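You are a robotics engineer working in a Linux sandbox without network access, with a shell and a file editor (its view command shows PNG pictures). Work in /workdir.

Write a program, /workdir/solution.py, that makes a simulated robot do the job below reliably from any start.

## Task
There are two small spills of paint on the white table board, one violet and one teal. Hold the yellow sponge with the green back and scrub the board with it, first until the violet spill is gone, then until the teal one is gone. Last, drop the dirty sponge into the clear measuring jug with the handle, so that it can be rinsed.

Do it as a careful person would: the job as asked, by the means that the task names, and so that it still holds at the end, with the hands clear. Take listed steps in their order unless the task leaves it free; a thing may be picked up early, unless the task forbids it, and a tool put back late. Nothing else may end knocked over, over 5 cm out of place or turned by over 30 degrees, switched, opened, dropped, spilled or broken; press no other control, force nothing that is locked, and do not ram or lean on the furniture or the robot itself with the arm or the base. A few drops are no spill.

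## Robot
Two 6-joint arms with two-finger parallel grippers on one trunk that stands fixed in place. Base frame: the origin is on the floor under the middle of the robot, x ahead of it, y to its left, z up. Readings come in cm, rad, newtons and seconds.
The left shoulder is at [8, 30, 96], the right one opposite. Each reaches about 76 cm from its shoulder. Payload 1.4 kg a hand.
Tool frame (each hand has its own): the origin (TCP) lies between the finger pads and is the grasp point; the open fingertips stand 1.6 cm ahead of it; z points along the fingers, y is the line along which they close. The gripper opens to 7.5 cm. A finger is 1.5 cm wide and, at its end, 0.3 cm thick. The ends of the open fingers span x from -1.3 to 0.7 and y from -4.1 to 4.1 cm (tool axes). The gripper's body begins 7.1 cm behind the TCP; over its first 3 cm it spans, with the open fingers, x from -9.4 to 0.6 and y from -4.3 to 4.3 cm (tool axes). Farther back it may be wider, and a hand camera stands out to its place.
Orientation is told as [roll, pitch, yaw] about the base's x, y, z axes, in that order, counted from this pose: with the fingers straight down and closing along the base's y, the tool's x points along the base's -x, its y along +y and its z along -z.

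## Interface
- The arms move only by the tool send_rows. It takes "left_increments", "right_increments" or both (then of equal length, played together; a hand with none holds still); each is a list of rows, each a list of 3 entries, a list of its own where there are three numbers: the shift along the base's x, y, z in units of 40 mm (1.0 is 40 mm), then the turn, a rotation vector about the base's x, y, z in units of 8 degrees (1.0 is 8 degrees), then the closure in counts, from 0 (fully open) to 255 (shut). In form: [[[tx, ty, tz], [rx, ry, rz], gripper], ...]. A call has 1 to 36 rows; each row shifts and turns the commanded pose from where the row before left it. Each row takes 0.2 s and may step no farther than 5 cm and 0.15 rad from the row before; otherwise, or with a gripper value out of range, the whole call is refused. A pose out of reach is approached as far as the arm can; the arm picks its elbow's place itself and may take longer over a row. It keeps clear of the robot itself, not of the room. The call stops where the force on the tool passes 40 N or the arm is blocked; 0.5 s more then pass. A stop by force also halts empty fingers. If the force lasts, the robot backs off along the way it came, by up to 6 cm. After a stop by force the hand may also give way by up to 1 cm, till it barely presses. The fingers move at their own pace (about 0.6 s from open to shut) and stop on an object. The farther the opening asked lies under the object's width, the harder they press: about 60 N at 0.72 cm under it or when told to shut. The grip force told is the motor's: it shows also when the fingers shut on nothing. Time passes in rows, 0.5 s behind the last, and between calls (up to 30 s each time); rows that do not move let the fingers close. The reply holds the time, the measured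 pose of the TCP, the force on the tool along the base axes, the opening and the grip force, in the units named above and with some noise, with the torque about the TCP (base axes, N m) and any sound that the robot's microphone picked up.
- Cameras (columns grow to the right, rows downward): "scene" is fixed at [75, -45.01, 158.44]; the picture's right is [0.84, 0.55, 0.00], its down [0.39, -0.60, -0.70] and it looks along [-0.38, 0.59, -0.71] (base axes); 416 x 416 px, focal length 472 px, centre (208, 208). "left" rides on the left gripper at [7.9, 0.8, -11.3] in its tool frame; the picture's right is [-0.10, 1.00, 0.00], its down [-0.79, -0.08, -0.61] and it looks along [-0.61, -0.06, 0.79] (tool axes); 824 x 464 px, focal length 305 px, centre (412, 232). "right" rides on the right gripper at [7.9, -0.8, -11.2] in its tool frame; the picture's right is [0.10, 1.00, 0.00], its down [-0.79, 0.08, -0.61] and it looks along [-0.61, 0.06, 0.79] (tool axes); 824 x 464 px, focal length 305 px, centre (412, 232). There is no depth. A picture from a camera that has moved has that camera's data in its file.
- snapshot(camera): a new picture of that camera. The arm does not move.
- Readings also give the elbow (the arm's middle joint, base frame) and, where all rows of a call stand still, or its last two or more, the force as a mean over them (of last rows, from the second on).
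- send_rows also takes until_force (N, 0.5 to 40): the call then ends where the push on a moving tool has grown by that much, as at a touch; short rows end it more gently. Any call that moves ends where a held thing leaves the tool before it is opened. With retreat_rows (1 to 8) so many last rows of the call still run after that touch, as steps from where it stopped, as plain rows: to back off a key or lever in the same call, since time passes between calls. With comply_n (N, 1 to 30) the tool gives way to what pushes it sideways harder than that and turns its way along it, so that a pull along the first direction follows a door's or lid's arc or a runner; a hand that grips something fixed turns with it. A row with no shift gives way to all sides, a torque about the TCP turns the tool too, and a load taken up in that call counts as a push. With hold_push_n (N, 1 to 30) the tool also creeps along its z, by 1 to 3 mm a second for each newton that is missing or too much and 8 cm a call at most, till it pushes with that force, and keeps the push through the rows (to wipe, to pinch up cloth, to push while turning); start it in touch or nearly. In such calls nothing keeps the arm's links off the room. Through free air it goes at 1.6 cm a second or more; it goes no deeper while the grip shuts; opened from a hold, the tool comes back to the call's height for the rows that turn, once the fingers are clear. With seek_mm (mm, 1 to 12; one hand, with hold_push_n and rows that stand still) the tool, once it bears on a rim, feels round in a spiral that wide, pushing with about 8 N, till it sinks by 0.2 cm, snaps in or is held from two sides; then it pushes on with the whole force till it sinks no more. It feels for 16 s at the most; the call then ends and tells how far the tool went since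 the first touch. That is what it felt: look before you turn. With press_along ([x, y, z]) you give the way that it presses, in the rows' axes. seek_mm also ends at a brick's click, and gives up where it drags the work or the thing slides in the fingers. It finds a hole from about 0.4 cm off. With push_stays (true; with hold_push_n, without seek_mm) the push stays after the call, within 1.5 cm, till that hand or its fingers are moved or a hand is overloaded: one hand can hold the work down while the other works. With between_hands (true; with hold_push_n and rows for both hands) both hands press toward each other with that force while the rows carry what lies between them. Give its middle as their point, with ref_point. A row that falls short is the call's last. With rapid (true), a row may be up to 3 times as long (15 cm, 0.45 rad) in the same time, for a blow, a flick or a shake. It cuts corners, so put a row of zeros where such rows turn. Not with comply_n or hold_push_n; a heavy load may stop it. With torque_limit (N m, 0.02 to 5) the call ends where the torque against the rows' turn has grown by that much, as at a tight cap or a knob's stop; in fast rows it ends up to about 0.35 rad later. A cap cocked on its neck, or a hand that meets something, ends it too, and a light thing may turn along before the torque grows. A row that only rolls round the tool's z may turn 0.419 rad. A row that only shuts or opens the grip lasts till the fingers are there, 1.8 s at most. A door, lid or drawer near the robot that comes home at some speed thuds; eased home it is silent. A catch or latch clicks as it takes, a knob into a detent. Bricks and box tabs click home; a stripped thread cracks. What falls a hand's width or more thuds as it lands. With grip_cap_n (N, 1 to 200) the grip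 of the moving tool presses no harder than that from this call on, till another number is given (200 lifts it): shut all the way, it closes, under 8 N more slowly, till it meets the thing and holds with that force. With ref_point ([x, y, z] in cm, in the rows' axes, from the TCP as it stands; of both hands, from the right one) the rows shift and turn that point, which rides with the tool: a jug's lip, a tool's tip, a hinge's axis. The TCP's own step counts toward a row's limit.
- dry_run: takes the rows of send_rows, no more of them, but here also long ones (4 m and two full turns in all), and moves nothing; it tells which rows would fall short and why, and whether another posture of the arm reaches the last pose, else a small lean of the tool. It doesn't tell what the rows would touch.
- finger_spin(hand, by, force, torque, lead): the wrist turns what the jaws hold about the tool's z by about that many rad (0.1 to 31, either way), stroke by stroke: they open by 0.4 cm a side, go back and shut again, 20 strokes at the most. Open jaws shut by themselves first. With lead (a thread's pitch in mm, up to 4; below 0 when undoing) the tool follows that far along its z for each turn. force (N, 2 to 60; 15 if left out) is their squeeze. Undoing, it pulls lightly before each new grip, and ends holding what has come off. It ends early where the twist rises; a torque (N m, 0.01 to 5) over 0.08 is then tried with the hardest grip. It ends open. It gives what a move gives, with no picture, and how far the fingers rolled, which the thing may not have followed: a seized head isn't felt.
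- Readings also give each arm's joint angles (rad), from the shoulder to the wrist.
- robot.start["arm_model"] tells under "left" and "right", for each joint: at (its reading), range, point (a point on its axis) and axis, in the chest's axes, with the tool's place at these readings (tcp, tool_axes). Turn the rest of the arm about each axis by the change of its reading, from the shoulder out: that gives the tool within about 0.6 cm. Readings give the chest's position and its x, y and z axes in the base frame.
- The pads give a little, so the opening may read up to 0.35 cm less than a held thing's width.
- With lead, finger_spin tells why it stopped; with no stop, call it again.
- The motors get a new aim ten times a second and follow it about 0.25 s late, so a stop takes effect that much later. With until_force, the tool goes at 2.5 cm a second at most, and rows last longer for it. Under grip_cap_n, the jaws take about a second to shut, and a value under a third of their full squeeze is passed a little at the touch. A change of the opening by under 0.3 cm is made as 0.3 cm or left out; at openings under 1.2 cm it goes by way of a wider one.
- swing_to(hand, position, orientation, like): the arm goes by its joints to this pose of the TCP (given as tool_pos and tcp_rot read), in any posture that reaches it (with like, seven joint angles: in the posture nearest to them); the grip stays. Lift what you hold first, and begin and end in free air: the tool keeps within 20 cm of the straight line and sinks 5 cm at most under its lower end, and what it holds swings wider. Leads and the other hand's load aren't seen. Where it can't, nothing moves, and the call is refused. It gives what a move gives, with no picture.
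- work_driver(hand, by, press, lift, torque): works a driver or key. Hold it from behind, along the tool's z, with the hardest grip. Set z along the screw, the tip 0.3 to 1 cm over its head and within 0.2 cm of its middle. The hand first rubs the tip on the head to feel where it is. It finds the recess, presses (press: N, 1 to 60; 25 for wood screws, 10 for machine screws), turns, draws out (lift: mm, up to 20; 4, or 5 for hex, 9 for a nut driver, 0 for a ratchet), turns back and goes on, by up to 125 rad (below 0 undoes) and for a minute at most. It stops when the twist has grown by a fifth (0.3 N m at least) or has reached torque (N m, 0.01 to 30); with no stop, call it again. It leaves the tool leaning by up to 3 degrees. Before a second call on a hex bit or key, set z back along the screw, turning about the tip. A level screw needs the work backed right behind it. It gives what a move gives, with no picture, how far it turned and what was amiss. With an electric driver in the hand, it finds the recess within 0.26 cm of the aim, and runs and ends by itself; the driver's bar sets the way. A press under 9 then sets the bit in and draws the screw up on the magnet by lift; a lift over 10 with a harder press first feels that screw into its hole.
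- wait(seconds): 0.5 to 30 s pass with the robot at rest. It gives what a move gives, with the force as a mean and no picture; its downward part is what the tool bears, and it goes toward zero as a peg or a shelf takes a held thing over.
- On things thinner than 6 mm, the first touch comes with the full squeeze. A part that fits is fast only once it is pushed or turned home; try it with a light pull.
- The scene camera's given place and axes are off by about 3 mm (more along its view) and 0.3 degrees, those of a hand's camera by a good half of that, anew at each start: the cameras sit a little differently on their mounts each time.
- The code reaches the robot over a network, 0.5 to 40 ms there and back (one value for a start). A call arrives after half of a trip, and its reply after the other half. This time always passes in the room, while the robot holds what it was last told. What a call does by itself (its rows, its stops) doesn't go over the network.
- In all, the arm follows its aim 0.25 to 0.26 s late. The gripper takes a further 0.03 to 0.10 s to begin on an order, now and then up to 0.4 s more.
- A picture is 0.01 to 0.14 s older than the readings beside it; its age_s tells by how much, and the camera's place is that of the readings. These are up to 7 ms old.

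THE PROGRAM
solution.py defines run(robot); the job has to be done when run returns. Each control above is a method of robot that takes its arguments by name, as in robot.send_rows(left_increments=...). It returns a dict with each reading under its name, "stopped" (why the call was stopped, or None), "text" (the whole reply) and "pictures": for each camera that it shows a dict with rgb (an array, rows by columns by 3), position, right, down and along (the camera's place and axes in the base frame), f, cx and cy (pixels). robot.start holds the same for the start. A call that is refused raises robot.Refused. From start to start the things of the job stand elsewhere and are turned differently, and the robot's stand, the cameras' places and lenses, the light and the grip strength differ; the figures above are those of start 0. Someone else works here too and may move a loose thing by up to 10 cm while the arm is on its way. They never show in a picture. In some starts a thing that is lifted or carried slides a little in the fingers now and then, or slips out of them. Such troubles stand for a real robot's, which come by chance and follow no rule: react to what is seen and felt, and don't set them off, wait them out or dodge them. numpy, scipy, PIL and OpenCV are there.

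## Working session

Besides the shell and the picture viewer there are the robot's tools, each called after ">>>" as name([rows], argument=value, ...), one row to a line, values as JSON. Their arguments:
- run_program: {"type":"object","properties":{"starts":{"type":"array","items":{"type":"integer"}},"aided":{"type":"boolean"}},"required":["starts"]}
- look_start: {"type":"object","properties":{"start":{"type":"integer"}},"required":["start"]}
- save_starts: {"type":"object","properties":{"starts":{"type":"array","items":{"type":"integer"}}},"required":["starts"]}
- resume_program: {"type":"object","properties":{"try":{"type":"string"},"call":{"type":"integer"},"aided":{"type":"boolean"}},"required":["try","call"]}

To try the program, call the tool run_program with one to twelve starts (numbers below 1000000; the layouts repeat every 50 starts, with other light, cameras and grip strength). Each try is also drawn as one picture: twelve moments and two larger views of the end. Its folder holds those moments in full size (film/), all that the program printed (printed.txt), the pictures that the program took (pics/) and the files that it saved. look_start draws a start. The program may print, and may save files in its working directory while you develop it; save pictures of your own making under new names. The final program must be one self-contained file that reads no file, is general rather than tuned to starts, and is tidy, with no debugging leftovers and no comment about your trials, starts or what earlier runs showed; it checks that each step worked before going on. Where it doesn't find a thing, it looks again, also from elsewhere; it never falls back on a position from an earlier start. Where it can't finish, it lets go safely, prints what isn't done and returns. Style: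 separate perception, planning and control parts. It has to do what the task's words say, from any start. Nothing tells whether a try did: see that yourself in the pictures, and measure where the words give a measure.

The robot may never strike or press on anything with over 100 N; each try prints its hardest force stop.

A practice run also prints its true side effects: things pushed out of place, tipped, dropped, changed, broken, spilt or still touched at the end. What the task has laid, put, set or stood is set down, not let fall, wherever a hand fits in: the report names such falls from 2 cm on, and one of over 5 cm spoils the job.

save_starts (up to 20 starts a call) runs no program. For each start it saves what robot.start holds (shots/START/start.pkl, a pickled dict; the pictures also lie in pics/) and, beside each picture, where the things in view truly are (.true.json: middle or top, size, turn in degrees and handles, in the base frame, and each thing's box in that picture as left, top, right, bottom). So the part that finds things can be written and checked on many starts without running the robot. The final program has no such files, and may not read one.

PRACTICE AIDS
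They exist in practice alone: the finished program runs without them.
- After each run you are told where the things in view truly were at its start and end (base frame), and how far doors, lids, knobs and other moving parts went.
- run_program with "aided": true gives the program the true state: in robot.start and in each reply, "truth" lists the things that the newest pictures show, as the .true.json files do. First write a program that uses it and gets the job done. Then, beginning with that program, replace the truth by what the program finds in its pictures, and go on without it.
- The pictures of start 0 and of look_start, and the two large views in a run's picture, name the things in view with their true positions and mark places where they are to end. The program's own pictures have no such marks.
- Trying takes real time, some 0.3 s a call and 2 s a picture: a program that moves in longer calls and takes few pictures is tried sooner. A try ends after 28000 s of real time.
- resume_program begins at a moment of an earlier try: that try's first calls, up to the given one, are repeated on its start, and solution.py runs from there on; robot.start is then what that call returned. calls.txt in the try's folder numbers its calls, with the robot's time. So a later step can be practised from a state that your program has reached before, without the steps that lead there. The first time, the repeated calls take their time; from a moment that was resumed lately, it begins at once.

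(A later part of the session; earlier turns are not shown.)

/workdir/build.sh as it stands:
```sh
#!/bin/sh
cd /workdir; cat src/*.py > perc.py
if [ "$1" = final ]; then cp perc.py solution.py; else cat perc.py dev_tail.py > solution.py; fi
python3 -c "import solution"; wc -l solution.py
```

View /workdir/tmp/ma.png

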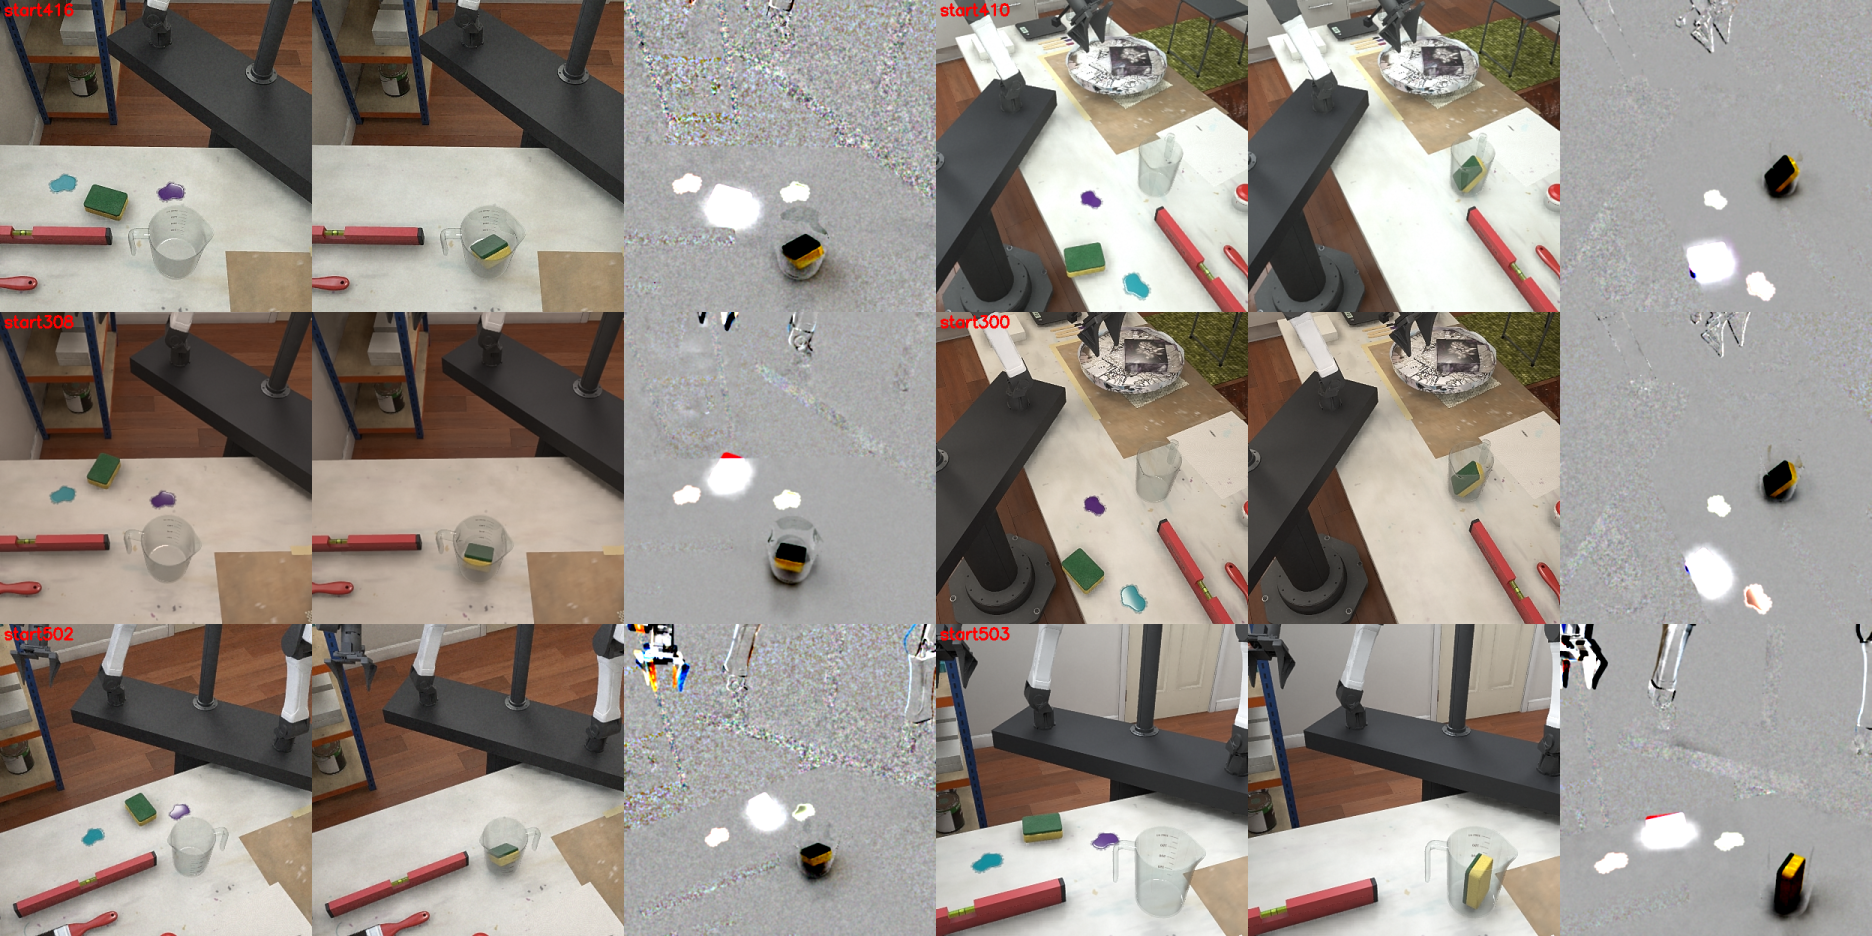

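View /workdir/tmp/m.png

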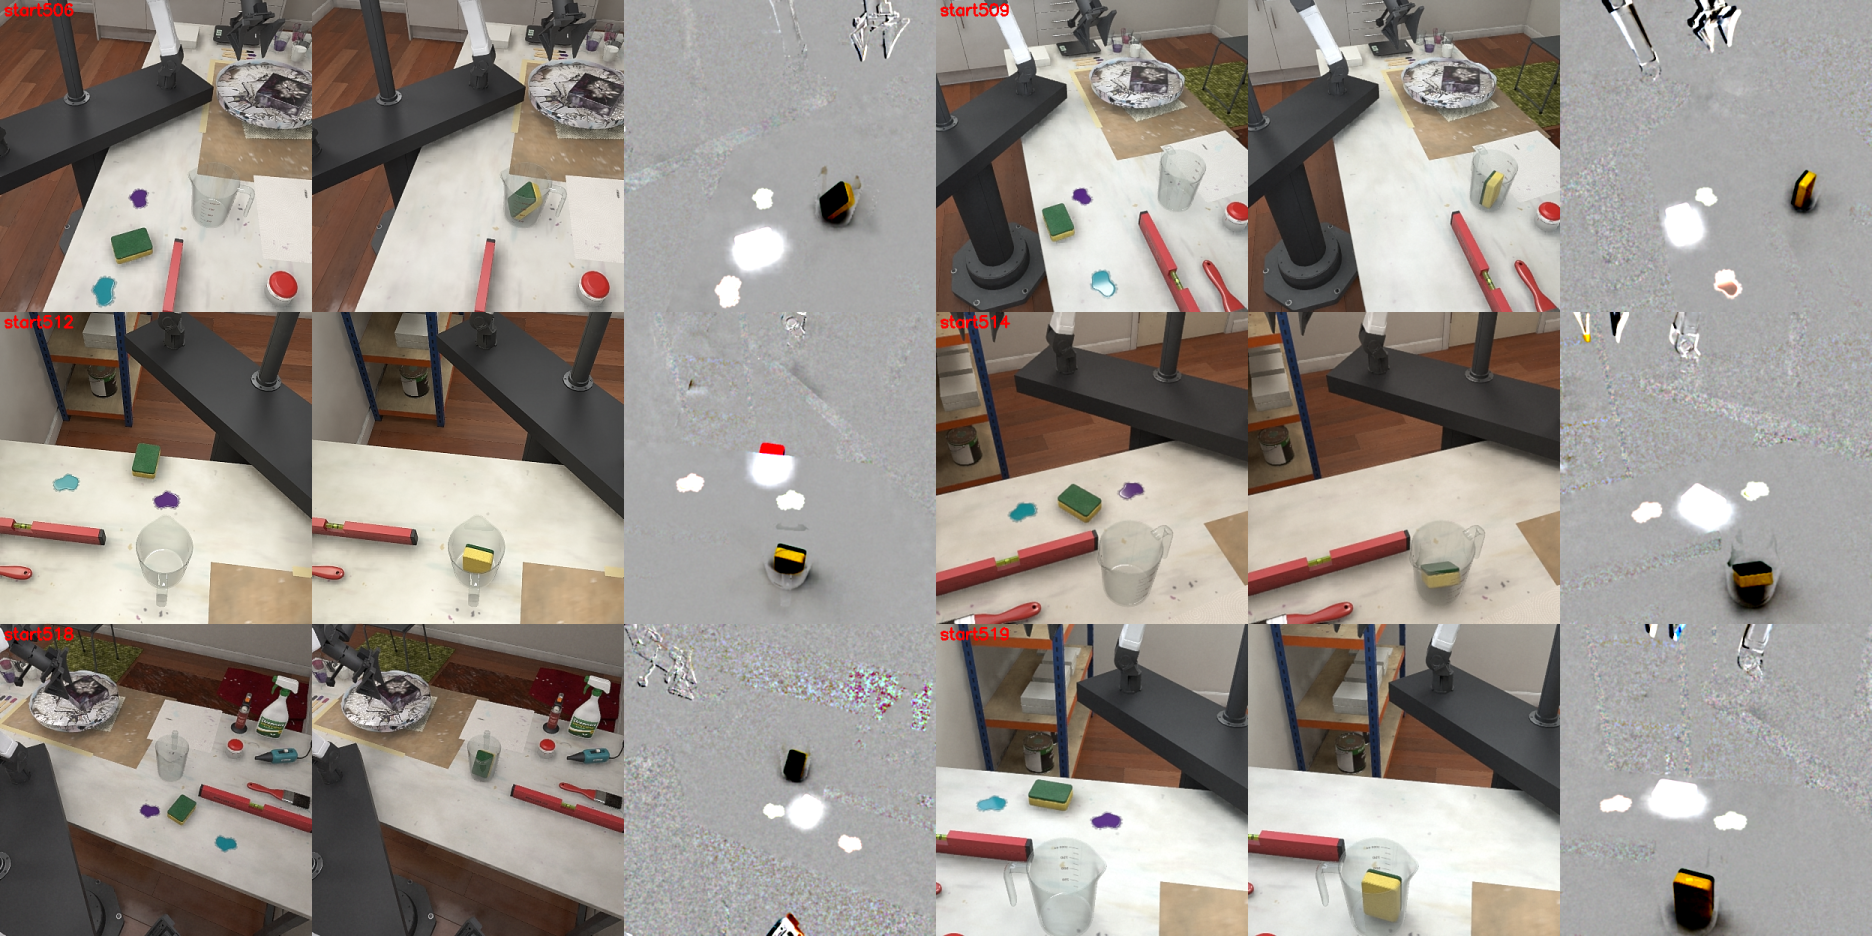

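```bash
cd /workdir && ./build.sh final && wc -l solution.py && tail -30 solution.py && grep -n -i -E "start [0-9]|trial|run 0|debug|DEV|truth|open\(|pickle|imwrite|\.save" solution.py
```

```text
1489 solution.py
1489 solution.py
            self.pick_up(arm, plan)
            self.use_sponge(arm)

    def do(self):
        self.glance()
        for arm in self.rig.arms:
            with suppress(Setback):
                self.rise(arm, 14.0)
        for _ in range(MOST_ROUNDS):
            try:
                self.advance()
            except (Setback, self.rig.robot.Refused) as trouble:
                print(f"Setback: {trouble}")
                self.let_go()
            if self.rinsing:
                return
        with suppress(Setback, self.rig.robot.Refused):
            self.park()


def run(robot):
    job = Job(robot)
    job.do()
    undone = [f"the {colour} spill is not seen to be gone" for colour in COLOURS
              if colour not in job.chores or not job.chores[colour].clean]
    undone += ["the sponge is not seen in the jug"] * (not job.rinsing)
    if undone:
        print("Not done: " + "; ".join(undone) + ".")
    else:
        print("Both spills are gone and the sponge is in the jug.")
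```

```bash
cd /workdir && cat src/a_head.py src/b_perception.py
```

```text
"""Scrub the violet and then the teal spill off the board, and drop the sponge into the jug.

Lengths are in cm and angles in rad. A pose is a 4 x 4 matrix in the base frame as the
scene camera sees it. The arms' own readings are centimetres and degrees off that frame,
so each arm is calibrated on the things that its hand camera sees.
"""
from contextlib import suppress
from dataclasses import dataclass, replace
from functools import cached_property
from itertools import product

import cv2
import numpy as np
from scipy.ndimage import grey_dilation
from scipy.optimize import least_squares
from scipy.spatial.distance import cdist
from scipy.spatial.transform import Rotation

BOARD_Z = 76.0
WORK_AREA = (22.0, 86.0, -42.0, 42.0)       # x from, x to, y from, y to
SPONGE_SIZE = np.array([9.1, 6.15, 3.2])
SPONGE_BACK = 0.9                           # thickness of the green layer
JUG_HEIGHT = 14.5
JUG_FOOT_RADIUS, JUG_RIM_RADIUS, JUG_SPOUT_RADIUS = 4.95, 6.0, 7.2
RIM_Z = BOARD_Z + JUG_HEIGHT
OPEN = 7.5                                  # the widest opening of the fingers
COLOURS = ("violet", "teal")
UP = np.array([0.0, 0.0, 1.0])
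deg = np.radians


class Setback(Exception):
    """A step did not work out; it may be tried again after a fresh look."""


class Slip(Setback):
    """The robot stopped as it felt the sponge go. A soft sponge may only have given a little."""


# ======================================================================================
# Geometry
# ======================================================================================

def pose(axes=np.eye(3), position=(0.0, 0.0, 0.0)):
    matrix = np.eye(4)
    matrix[:3, :3], matrix[:3, 3] = axes, position
    return matrix


def turn(vector):
    return cv2.Rodrigues(np.asarray(vector, float))[0]


def carry(frame, points):
    return np.asarray(points) @ frame[:3, :3].T + frame[:3, 3]


def carry_balls(frame, balls):
    """Balls, as rows of x, y, z and radius, taken from a frame's own axes to the base's."""
    return np.column_stack([carry(frame, balls[:, :3]), balls[:, 3]])


def unit(vectors):
    return vectors / (np.linalg.norm(vectors, axis=-1, keepdims=True) + 1e-9)


def moved(frame, shift, spin=(0.0, 0.0, 0.0)):
    """The pose shifted, and turned about its own origin, along the base axes."""
    return pose(turn(spin) @ frame[:3, :3], frame[:3, 3] + shift)


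def step_between(start, end):
    """The shift and the rotation vector that take one pose to the other."""
    spin = Rotation.from_matrix(end[:3, :3] @ start[:3, :3].T).as_rotvec()
    return end[:3, 3] - start[:3, 3], spin


def is_near(first, second, distance, angle):
    shift, spin = step_between(first, second)
    return np.linalg.norm(shift) <= distance and np.linalg.norm(spin) <= angle


def interpolate(start, end, distance, angle):
    """Poses on the straight way to the end, no farther apart than the given steps."""
    shift, spin = step_between(start, end)
    count = int(max(np.linalg.norm(shift) / distance, np.linalg.norm(spin) / angle)) + 1
    return [moved(start, shift * k / count, spin * k / count) for k in range(1, count + 1)]


def heading(angle):
    return np.stack([np.cos(angle), np.sin(angle), np.zeros_like(angle)], -1)


def on_board(xy, height=0.0):
    return np.insert(np.asarray(xy, float), 2, BOARD_Z + height, axis=-1)


def hand_axes(yaw, tilt, lean=0.0):
    """Tool axes for fingers that point down, then swing by tilt towards the heading yaw."""
    return turn(UP * yaw) @ turn([0, -tilt, 0]) @ turn([lean, 0, 0]) @ np.diag([-1.0, 1.0, -1.0])


def box_corners(half):
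    return np.array(list(product((-1, 1), repeat=3))) * half


def square_grid(centre, radius, step):
    offsets = np.arange(-radius, radius + step / 2, step)
    return np.stack(np.meshgrid(centre[0] + offsets, centre[1] + offsets, indexing="ij"), -1)


def work_grid(step):
    x0, x1, y0, y1 = WORK_AREA
    return np.stack(np.meshgrid(np.arange(x0, x1, step), np.arange(y0, y1, step), indexing="ij"), -1)


def sight_blocked(eye, rays, balls):
    """Which of the sight lines pass through a ball."""
    towards = balls[:, :3] - eye
    tangent = np.sum(towards ** 2, axis=1) - balls[:, 3] ** 2
    return (rays @ towards[tangent > 0].T > np.sqrt(tangent[tangent > 0])).any(-1)


def in_work_area(xy):
    x0, x1, y0, y1 = WORK_AREA
    return (x0 <= xy[..., 0]) & (xy[..., 0] <= x1) & (y0 <= xy[..., 1]) & (xy[..., 1] <= y1)


# ======================================================================================
# Perception
# ======================================================================================

def disc(radius):
    return cv2.getStructuringElement(cv2.MORPH_ELLIPSE, (2 * radius + 1, 2 * radius + 1))


def grown(mask, radius):
    return cv2.dilate(mask.astype(np.uint8), disc(radius)) > 0


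def despeckled(mask):
    return cv2.morphologyEx(mask.astype(np.uint8), cv2.MORPH_OPEN, np.ones((3, 3))) > 0


def blobs(mask, least_pixels):
    count, labels, stats, _ = cv2.connectedComponentsWithStats(mask.astype(np.uint8))
    return [labels == k for k in range(1, count) if stats[k, cv2.CC_STAT_AREA] >= least_pixels]


def filled_hull(mask):
    hull = cv2.convexHull(np.argwhere(mask)[:, ::-1].astype(np.int32))
    return cv2.fillConvexPoly(np.zeros(mask.shape, np.uint8), hull, 1) > 0


def is_white(log_colour):
    return (log_colour.min(2) > -0.55) & (np.ptp(log_colour, axis=2) < 0.16)


def pixels_of(mask):
    return np.argwhere(mask)[:, ::-1] + 0.5


def camera_pose(picture):
    axes = np.column_stack([picture[name] for name in ("right", "down", "along")])
    return pose(axes, picture["position"])


class View:
    """A picture with its camera's pose, and balls that stand for the arms in its way."""

    def __init__(self, picture, frame, balls):
        self.frame, self.eye, self.balls = frame, frame[:3, 3], balls
        self.rgb = np.asarray(picture["rgb"])
        self.focal = picture["f"]
        self.centre = np.array([picture["cx"], picture["cy"]])

    def depth(self, points):
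        return (points - self.eye) @ self.frame[:3, 2]

    def project(self, points):
        local = (points - self.eye) @ self.frame[:3, :3]
        return self.centre + self.focal * local[..., :2] / np.maximum(local[..., 2:], 0.5)

    def rays(self, pixels):
        flat = (pixels - self.centre) / self.focal
        return unit(flat @ self.frame[:3, :2].T + self.frame[:3, 2])

    def at_height(self, pixels, z):
        rays = self.rays(pixels)
        return self.eye + rays * (z - self.eye[2]) / np.minimum(rays[..., 2:], -1e-3)

    def sample(self, image, points):
        """The image's values at a 2-D array of points; NaN outside the picture."""
        pixels = (self.project(points) - 0.5).astype(np.float32)
        return cv2.remap(image, pixels[..., 0], pixels[..., 1], cv2.INTER_LINEAR,
                         borderValue=(np.nan,) * 3)

    @cached_property
    def coarse_pixels(self):
        height, width = self.rgb.shape[:2]
        return np.dstack(np.meshgrid(np.arange(2, width, 4), np.arange(2, height, 4)))

    @cached_property
    def colour(self):
        """The picture scaled so that the board is a neutral white of about 1."""
        few = self.rgb[2::4, 2::4].astype(np.float32)
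        over_board = in_work_area(self.at_height(self.coarse_pixels, BOARD_Z))
        pale = few[over_board & (few.min(2) > 0.7 * few.max(2)) & (few.max(2) > 80)]
        pale = pale if len(pale) > 50 else few.reshape(-1, 3)
        white = np.median(pale[pale.sum(1) >= np.median(pale.sum(1))], 0)
        return cv2.GaussianBlur((self.rgb + np.float32(2)) / (white + 2), (0, 0), 0.7)

    @cached_property
    def hsv(self):
        return cv2.split(cv2.cvtColor(self.colour, cv2.COLOR_RGB2HSV))

    @cached_property
    def green(self):
        """Plainly green pixels, and the paler ones joined to them: at a slant the back has a sheen."""
        hue, saturation, value = self.hsv
        plain = despeckled((hue > 85) & (hue < 168) & (saturation > 0.2) & (value > 0.08))
        pale = despeckled((hue > 110) & (hue < 168) & (saturation > 0.1) & (value > 0.2) & (value < 0.6))
        labels = cv2.connectedComponents((plain | pale).astype(np.uint8))[1]
        return np.isin(labels, np.unique(labels[plain]))

    @cached_property
    def sponge_coloured(self):
        hue, saturation, value = self.hsv
        yellow = (hue > 42) & (hue <= 85) & (saturation > 0.33) & (value > 0.15)
        both = (yellow | self.green).astype(np.uint8)
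        return despeckled(cv2.morphologyEx(both, cv2.MORPH_CLOSE, np.ones((3, 3))))

    @cached_property
    def dark(self):
        """Pixels of the robot's dark grey."""
        _, saturation, value = self.hsv
        return despeckled((value < 0.36) & (saturation < 0.25) & ~self.sponge_coloured)

    @cached_property
    def blocked(self):
        """Pixels that the arms may cover."""
        coarse = sight_blocked(self.eye, self.rays(self.coarse_pixels), self.balls).astype(np.uint8)
        return cv2.resize(coarse, self.rgb.shape[1::-1], interpolation=cv2.INTER_NEAREST) > 0

    @cached_property
    def log_colour(self):
        """The logarithm of the colour; NaN where the arms or the sponge are in the way."""
        hidden = self.blocked | grown(self.sponge_coloured, 2)
        return np.where(hidden[..., None], np.float32(np.nan), np.log(self.colour))

    @cached_property
    def shade_slope(self):
        """The gradient of the log brightness, per pixel."""
        shade = cv2.GaussianBlur(self.log_colour.mean(2), (3, 3), 0.6)
        return np.dstack([cv2.Sobel(shade, -1, 1, 0), cv2.Sobel(shade, -1, 0, 1)]) / 8

    def board_map(self, grid):
        """The log colour of the board at a grid of places, as seen from straight above."""
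        return self.sample(self.log_colour, on_board(grid))

    def covered(self, places, surface, radius):
        """Which places are seen through, or just past, a thing with these points on it."""
        balls = np.column_stack([surface, np.full(len(surface), radius)])
        return sight_blocked(self.eye, unit(places - self.eye), balls)


# ---- The sponge ----------------------------------------------------------------------

def rounded_slab(bottom, top, radius=0.6, bevel=0.18):
    """Points on a layer of the sponge, in the sponge's own axes (z towards its back)."""
    arc = np.linspace(0, np.pi / 2, 4)
    rings = ((bottom, bevel), (bottom + bevel, 0), (top - bevel, 0), (top, bevel))
    return np.array([[sx * (SPONGE_SIZE[0] / 2 - radius + (radius - inset) * np.cos(a)),
                      sy * (SPONGE_SIZE[1] / 2 - radius + (radius - inset) * np.sin(a)), z]
                     for (z, inset), sx, sy, a in product(rings, (-1, 1), (-1, 1), arc)])


SEAM_Z = SPONGE_SIZE[2] / 2 - SPONGE_BACK
WHOLE_SLAB = rounded_slab(-SPONGE_SIZE[2] / 2, SPONGE_SIZE[2] / 2)
GREEN_SLAB = rounded_slab(SEAM_Z, SPONGE_SIZE[2] / 2)
YELLOW_SLAB = rounded_slab(-SPONGE_SIZE[2] / 2, SEAM_Z)
WAYS_TO_LIE = (np.eye(3), turn([np.pi, 0, 0]), turn([np.pi / 2, 0, 0]), turn([0, np.pi / 2, 0]))


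@dataclass(frozen=True)
class Sponge:
    frame: np.ndarray       # at its middle, with z upwards when it rests on the board
    lie: np.ndarray         # its own axes within that frame

    @property
    def centre(self):
        return self.frame[:3, 3]

    @property
    def half(self):
        return np.abs(self.lie) @ SPONGE_SIZE / 2

    @property
    def corners(self):
        return carry(self.frame, box_corners(self.half))

    def carried(self, frame):
        return replace(self, frame=frame @ self.frame)

    def turned(self, angle):
        """The same sponge, described in a frame that is turned about its z."""
        spin = turn(UP * angle)
        return Sponge(self.frame @ pose(spin), spin.T @ self.lie)

    def outlines(self, view):
        """Hulls in the picture of the whole and of the nearer layer; and if that is green."""
        own = self.frame @ pose(self.lie)
        green_nearer = (view.eye - self.centre) @ own[:3, 2] > SEAM_Z
        slabs = (WHOLE_SLAB, GREEN_SLAB if green_nearer else YELLOW_SLAB)
        hulls = [view.project(carry(own, slab)) for slab in slabs]
        return [h[cv2.convexHull(h.astype(np.float32), returnPoints=False)[:, 0]]
                for h in hulls], green_nearer


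def distance_outside(hull, points):
    normals = unit(np.roll(hull, -1, 0) - hull)[:, ::-1] * [1, -1]
    if np.sum((hull.mean(0) - hull) * normals) > 0:
        normals = -normals
    return (points @ normals.T - np.sum(hull * normals, 1)).max(1)


class SpongePatch:
    """A green and yellow patch of a picture, to which the sponge's shape is fitted."""

    def __init__(self, view, mask):
        self.view, self.mask = view, mask
        self.green = mask & view.green
        self.middle = pixels_of(mask).mean(0)

    @cached_property
    def edges(self):
        """Free outline points of the whole, of its yellow part and of its green part."""
        cut_off = grown(self.view.dark, 3)
        cut_off[:2], cut_off[-2:], cut_off[:, :2], cut_off[:, -2:] = True, True, True, True
        found = []
        for mask in (self.mask, despeckled(self.mask & ~self.green), self.green):
            lines = cv2.findContours(mask.astype(np.uint8), cv2.RETR_EXTERNAL, cv2.CHAIN_APPROX_NONE)[0]
            line = max(lines, key=len)[:, 0] if lines else np.zeros((0, 2), int)
            line = line[~cut_off[line[:, 1], line[:, 0]]]
            found.append(line[::1 + len(line) // 200] + 0.5)
        return found

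    def agreement(self, sponge):
        """The share (0 to 1) of the pixels on which the shape and the patch agree."""
        (whole, layer), green_nearer = sponge.outlines(self.view)
        drawn = np.zeros(self.mask.shape, np.uint8)
        for hull, green in ((whole, not green_nearer), (layer, green_nearer)):
            eighths = np.round((hull - 0.5) * 8).astype(np.int32)
            cv2.fillConvexPoly(drawn, eighths, 1 + int(green), shift=3)
        counted = self.mask | ((drawn > 0) & ~self.view.dark)
        return np.mean(drawn[counted] == self.mask[counted] * (1 + self.green[counted]))

    def fit(self, guess, lift_spread, tilt_spread):
        """The pose near the guess whose outlines lie best on those of the patch."""
        spread = np.array([5.0, 5.0, lift_spread, tilt_spread, tilt_spread, 0.5])
        layer_edge = self.edges[1 + int(guess.outlines(self.view)[1])]

        def candidate(change):
            return replace(guess, frame=moved(guess.frame, change[:3], change[3:]))

        def misfit(change):
            (whole, layer), _ = candidate(change).outlines(self.view)
            return np.concatenate([distance_outside(whole, self.edges[0]) + 0.5,
                                   distance_outside(layer, layer_edge) + 0.5, change / spread])

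        change = np.zeros(6)
        for softness in (15.0, 1.0):
            change = least_squares(misfit, change, loss="soft_l1", f_scale=softness,
                                   x_scale=np.minimum(spread, [1, 1, 1, 0.1, 0.1, 0.1]), max_nfev=25).x
        return candidate(change)

    def resting_sponge(self):
        """The best fit among the ways in which the sponge can rest on the board."""
        fits = []
        for lie in WAYS_TO_LIE:
            centre = self.view.at_height(self.middle, BOARD_Z + Sponge(np.eye(4), lie).half[2])
            guesses = [Sponge(pose(turn(UP * yaw), centre), lie) for yaw in deg(np.arange(0, 360, 20))]
            fits.append(self.fit(max(guesses, key=self.agreement), 0.005, 0.001))
            if self.agreement(fits[-1]) > 0.85:
                break
        return max(fits, key=self.agreement)


def sponge_patches(view):
    """The green and yellow patches of a picture, largest first."""
    return [SpongePatch(view, mask) for mask in sorted(blobs(view.sponge_coloured, 60), key=np.sum)[::-1]]


def find_sponge(view, least_agreement=0.75):
    """The sponge where it rests on the board, or None."""
    best = None
    for patch in sponge_patches(view):
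        place = view.at_height(patch.middle, BOARD_Z + 2)
        area = patch.mask.sum() * (view.depth(place) / view.focal) ** 2
        if in_work_area(place) and 12 < area < 160:
            sponge = patch.resting_sponge()
            if patch.agreement(sponge) >= least_agreement:
                best, least_agreement = sponge, patch.agreement(sponge)
    return best


def track_sponge(view, expected, least_agreement=0.8):
    """The sponge's full pose as a hand camera sees it near the expected one, or None."""
    distance = np.linalg.norm(expected.centre - view.eye)
    for patch in sponge_patches(view)[:8]:
        shift = view.eye + distance * view.rays(patch.middle) - expected.centre
        if np.linalg.norm(shift) < 2.0 + 0.2 * distance:
            shifted = replace(expected, frame=moved(expected.frame, shift))
            sponge = patch.fit(max(expected, shifted, key=patch.agreement), 3.0, 0.1)
            if patch.agreement(sponge) >= least_agreement:
                return sponge
    return None


# ---- The paint -----------------------------------------------------------------------

MAP_STEP = 0.15


@dataclass(frozen=True)
class Spill:
    centre: np.ndarray
    radius: float
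    whole: bool             # seen with nothing in the way


def tint(log_colour, colour):
    """How strongly a log colour leans towards violet or teal."""
    red, green, blue = np.moveaxis(log_colour, -1, 0)
    if colour == "violet":
        return np.minimum(blue - green, 3 * (red - green) + 0.03)
    return np.minimum(green - red, 1.5 * (blue - red)) - 2 * np.maximum(np.abs(blue - green) - 0.2, 0)


def find_spill(view, colour):
    """The puddle of that colour on the white board, or None.

    Glare can whiten all but a puddle's edge, so the hull of the tinted pixels is taken.
    """
    grid = work_grid(MAP_STEP)
    board = view.board_map(grid)
    unseen = np.isnan(board[..., 0])
    board = np.nan_to_num(board)
    strength, white = tint(board, colour), is_white(board)
    tinted = (strength > 0.07) & (board.max(2) > -1.6)
    best, best_weight = None, 0.0
    for blob in blobs(grown(tinted, 4), 400):
        inside = filled_hull(blob & tinted)
        ring = grown(inside, 12) & ~grown(inside, 5) & ~unseen
        area = inside.sum() * MAP_STEP ** 2
        weight = np.minimum(strength[blob & tinted], 0.4).sum()
        if 5 < area < 70 and ring.any() and white[ring].mean() > 0.7 and weight > best_weight:
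            centre = grid[inside].mean(0)
            radius = np.linalg.norm(grid[inside] - centre, axis=1).max()
            if radius < 6.5:
                best, best_weight = Spill(centre, radius, not unseen[grown(inside, 3)].any()), weight
    return best


def smooth_known(values, known, sigma):
    weight = cv2.GaussianBlur(known.astype(np.float32), (0, 0), sigma) + 1e-6
    total = cv2.GaussianBlur(np.where(known[..., None], values, 0).astype(np.float32), (0, 0), sigma)
    return total / weight[..., None]


def paint_left(before, after, spill, colour, grid):
    """Masks on the grid: where paint or a smear is left, and where that could be judged.

    The board is compared with a picture from before the scrubbing, with the puddle painted
    out, so that old stains and shadows do not count.
    """
    old, new = before.board_map(grid), after.board_map(grid)
    around = np.linalg.norm(grid - spill.centre, axis=-1) < spill.radius + 1.2
    bare = smooth_known(old, (old.min(2) > -0.9) & ~around, 1.5 / MAP_STEP)
    odd = around & ~(np.abs(old - bare).max(2) < 0.05)
    puddle = grown(sum(blobs(odd, 1.5 / MAP_STEP ** 2), np.zeros_like(odd)), 2)
    known = (old.min(2) > -0.9) & ~puddle
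    judged = ~grown(np.isnan(new[..., 0]) | ~(known | puddle), 3)
    old = np.where(known[..., None], old, bare)
    new = cv2.GaussianBlur(np.where(np.isnan(new), old, new), (0, 0), 1.0)
    old = cv2.GaussianBlur(old, (0, 0), 1.0)
    new -= smooth_known(new - old, judged & (np.abs(new - old).max(2) < 0.3), 4.0 / MAP_STEP)
    slack = disc(int(0.6 / MAP_STEP))
    darker = cv2.erode(old.mean(2), slack) - new.mean(2)
    tinted = tint(new, colour) - cv2.dilate(tint(old, colour), slack)
    return judged & ((darker > 0.05) | (tinted > 0.05)), judged


def find_remains(befores, afters, spill, colour, jug):
    """What scrubbing has left, largest first, and which share of the spill's place was in sight."""
    grid = square_grid(spill.centre, 12.0, MAP_STEP)
    distance = np.linalg.norm(grid - spill.centre, axis=-1)
    marks = seen = np.zeros(distance.shape, bool)
    for before, after in zip(befores, afters):
        clear = ~after.covered(on_board(grid), jug.surface, 1.5) & (distance < 10.5)
        mask, judged = paint_left(before, after, spill, colour, grid)
        marks, seen = marks | (mask & clear), seen | (judged & clear)
    found = [Spill(grid[blob].mean(0), MAP_STEP * np.sqrt(blob.sum() / np.pi), True)
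             for blob in blobs(marks, 0.12 / MAP_STEP ** 2)]
    return sorted(found, key=lambda mark: -mark.radius), seen[distance < spill.radius + 1].mean()


# ---- Other things --------------------------------------------------------------------

def find_clutter(views, sponge, spills):
    """Points round whatever else is on the board: there no view shows it bare."""
    grid = work_grid(0.5)
    scene, *others = [view.board_map(grid) for view in views]
    board = filled_hull(max(blobs(is_white(scene), 1), key=np.sum))
    taken = ~grown(~board, 4) & ~is_white(scene) & ~np.isnan(scene[..., 0])
    for other in others:
        taken &= grown(~is_white(other), 5)
    from_sponge = np.abs(carry(np.linalg.inv(sponge.frame), on_board(grid)))[..., :2]
    taken &= np.any(from_sponge > sponge.half[:2] + 1.2, axis=-1)
    for spill in spills:
        taken &= np.linalg.norm(grid - spill.centre, axis=-1) > spill.radius + 2.0
    taken = despeckled(taken)
    return grid[taken & grown(~taken, 1)]


# ---- The jug -------------------------------------------------------------------------

HANDLE_LINE = np.vstack([np.linspace([6.3, 11.2], [8.9, 11.2], 5),      # radius and height
                         np.linspace([9.7, 10.2], [9.6, 4.0], 10)])
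HANDLE_HALF_WIDTH, HANDLE_HALF_THICKNESS = 1.0, 0.4


def jug_radius(height):
    return JUG_FOOT_RADIUS + (JUG_RIM_RADIUS - JUG_FOOT_RADIUS) * height / JUG_HEIGHT


def round_axis(axis, angle, radius, height):
    """Points at these angles, radii and heights round upright axes on the board."""
    return np.stack(np.broadcast_arrays(axis[..., 0] + radius * np.cos(angle),
                                        axis[..., 1] + radius * np.sin(angle), BOARD_Z + height), -1)


@dataclass(frozen=True)
class Jug:
    axis: np.ndarray
    handles: np.ndarray     # the headings in which the handle may point

    @cached_property
    def surface(self):
        """Points on the wall, and wherever the handle and the spout may be."""
        heights, handles = np.linspace(0, JUG_HEIGHT, 9)[:, None], self.handles[:, None]
        parts = [round_axis(self.axis, deg(np.arange(0, 360, 15)), jug_radius(heights), heights),
                 round_axis(self.axis, handles + np.pi, JUG_SPOUT_RADIUS, JUG_HEIGHT)]
        parts += [round_axis(self.axis, handles + aside, *(HANDLE_LINE[::2].T + 0.6))
                  for aside in (-0.1, 0.1)]
        return np.vstack([part.reshape(-1, 3) for part in parts])


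def edge_marks(view, curves):
    """Per curve, from -1 to 1: how much of it runs on a picture edge that is darker on its left.

    Also tells which share of the curve is in sight.
    """
    normals = unit(np.gradient(view.project(curves), axis=1))[..., ::-1] * [-1, 1]
    slope = view.sample(view.shade_slope, curves)
    marks = np.sum(unit(slope) * normals, -1) ** 5 * np.minimum(np.linalg.norm(slope, axis=-1) / 0.015, 1)
    return np.nan_to_num(marks).mean(1), np.isfinite(marks).mean(1)


def jug_scores(view, places):
    """How well the jug's outline fits at each place, up to 1.

    Each layer of the clear wall darkens what lies behind it by a few per cent, in a sharp step.
    """
    towards = view.eye[:2] - places
    azimuth = np.arctan2(towards[:, 1:], towards[:, :1])
    grazing = jug_radius(view.eye[2] - BOARD_Z) / np.linalg.norm(towards, axis=1, keepdims=True)
    spread = np.arccos(np.minimum(grazing, 0.95))
    arc, side = np.linspace(-1, 1, 14), np.linspace(0.08, 0.92, 8) * JUG_HEIGHT
    score = seen = 0.0
    for weight, angle, height in ((0.22, spread * arc, 0.0),                    # the foot
                                  (0.18, spread, side), (0.18, -spread, side[::-1]),
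                                  (0.27, np.pi + (np.pi - spread) * arc, JUG_HEIGHT),
                                  (-0.15, 0.8 * spread * arc, JUG_HEIGHT)):     # the near rim
        curves = round_axis(places[:, None], azimuth + angle, jug_radius(height), height)
        marks, share = edge_marks(view, curves)
        score, seen = score + weight * marks, seen + abs(weight) * share
    return score / np.maximum(seen, 0.75)


def handle_scores(view, axis, headings):
    """How well the handle's two edges fit at each heading."""
    line = round_axis(axis, headings[:, None], *HANDLE_LINE.T)
    across = unit(np.cross(np.gradient(line, axis=1), line - view.eye))
    broadside = np.abs(np.sum(across * heading(headings[:, None] + np.pi / 2), -1, keepdims=True))
    across *= HANDLE_HALF_THICKNESS + (HANDLE_HALF_WIDTH - HANDLE_HALF_THICKNESS) * broadside
    return (edge_marks(view, line - across)[0] - edge_marks(view, line + across)[0]) / 2


def find_jug(views, near=None):
    """The jug where the views agree on it, or None. The first view is trusted most."""
    grid = work_grid(0.5) if near is None else square_grid(near, 14.0, 0.5)
    maps = [jug_scores(view, grid.reshape(-1, 2)).reshape(grid.shape[:2]) for view in views]
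    votes = sum(np.maximum(cv2.dilate(scores, disc(3)) - 0.2, 0) for scores in maps)
    places = square_grid(grid.reshape(-1, 2)[votes.argmax()], 3.0, 0.1).reshape(-1, 2)
    scores = np.array([jug_scores(view, places) for view in views])
    axes, weights = places[scores.argmax(1)], np.maximum(scores.max(1) - 0.3, 0)
    if weights.sum() < 0.2:
        return None
    headings = deg(np.arange(0, 360, 4))
    handle = sum(grey_dilation(handle_scores(view, axis, headings), 3, mode="wrap")
                 for view, axis, weight in zip(views, axes, weights) if weight > 0)
    weights[0] *= 3
    return Jug(np.average(axes, axis=0, weights=weights ** 2), headings[handle >= handle.max() - 0.2])


def is_sponge_in_jug(views, jug):
    """Whether two views or more see the sponge's colours low in the jug, and none sees it outside."""
    inside, sightings = on_board(jug.axis, 4.5), 0
    for view in views:
        rays = [view.rays(pixels_of(mask).mean(0)) for mask in blobs(view.sponge_coloured, 25)]
        sightings += any(np.linalg.norm(np.cross(ray, inside - view.eye)) < 3.5 for ray in rays)
    resting = find_sponge(views[0], 0.8)
    return sightings >= 2 and not (resting and np.linalg.norm(resting.centre[:2] - jug.axis) > 7.5)
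```

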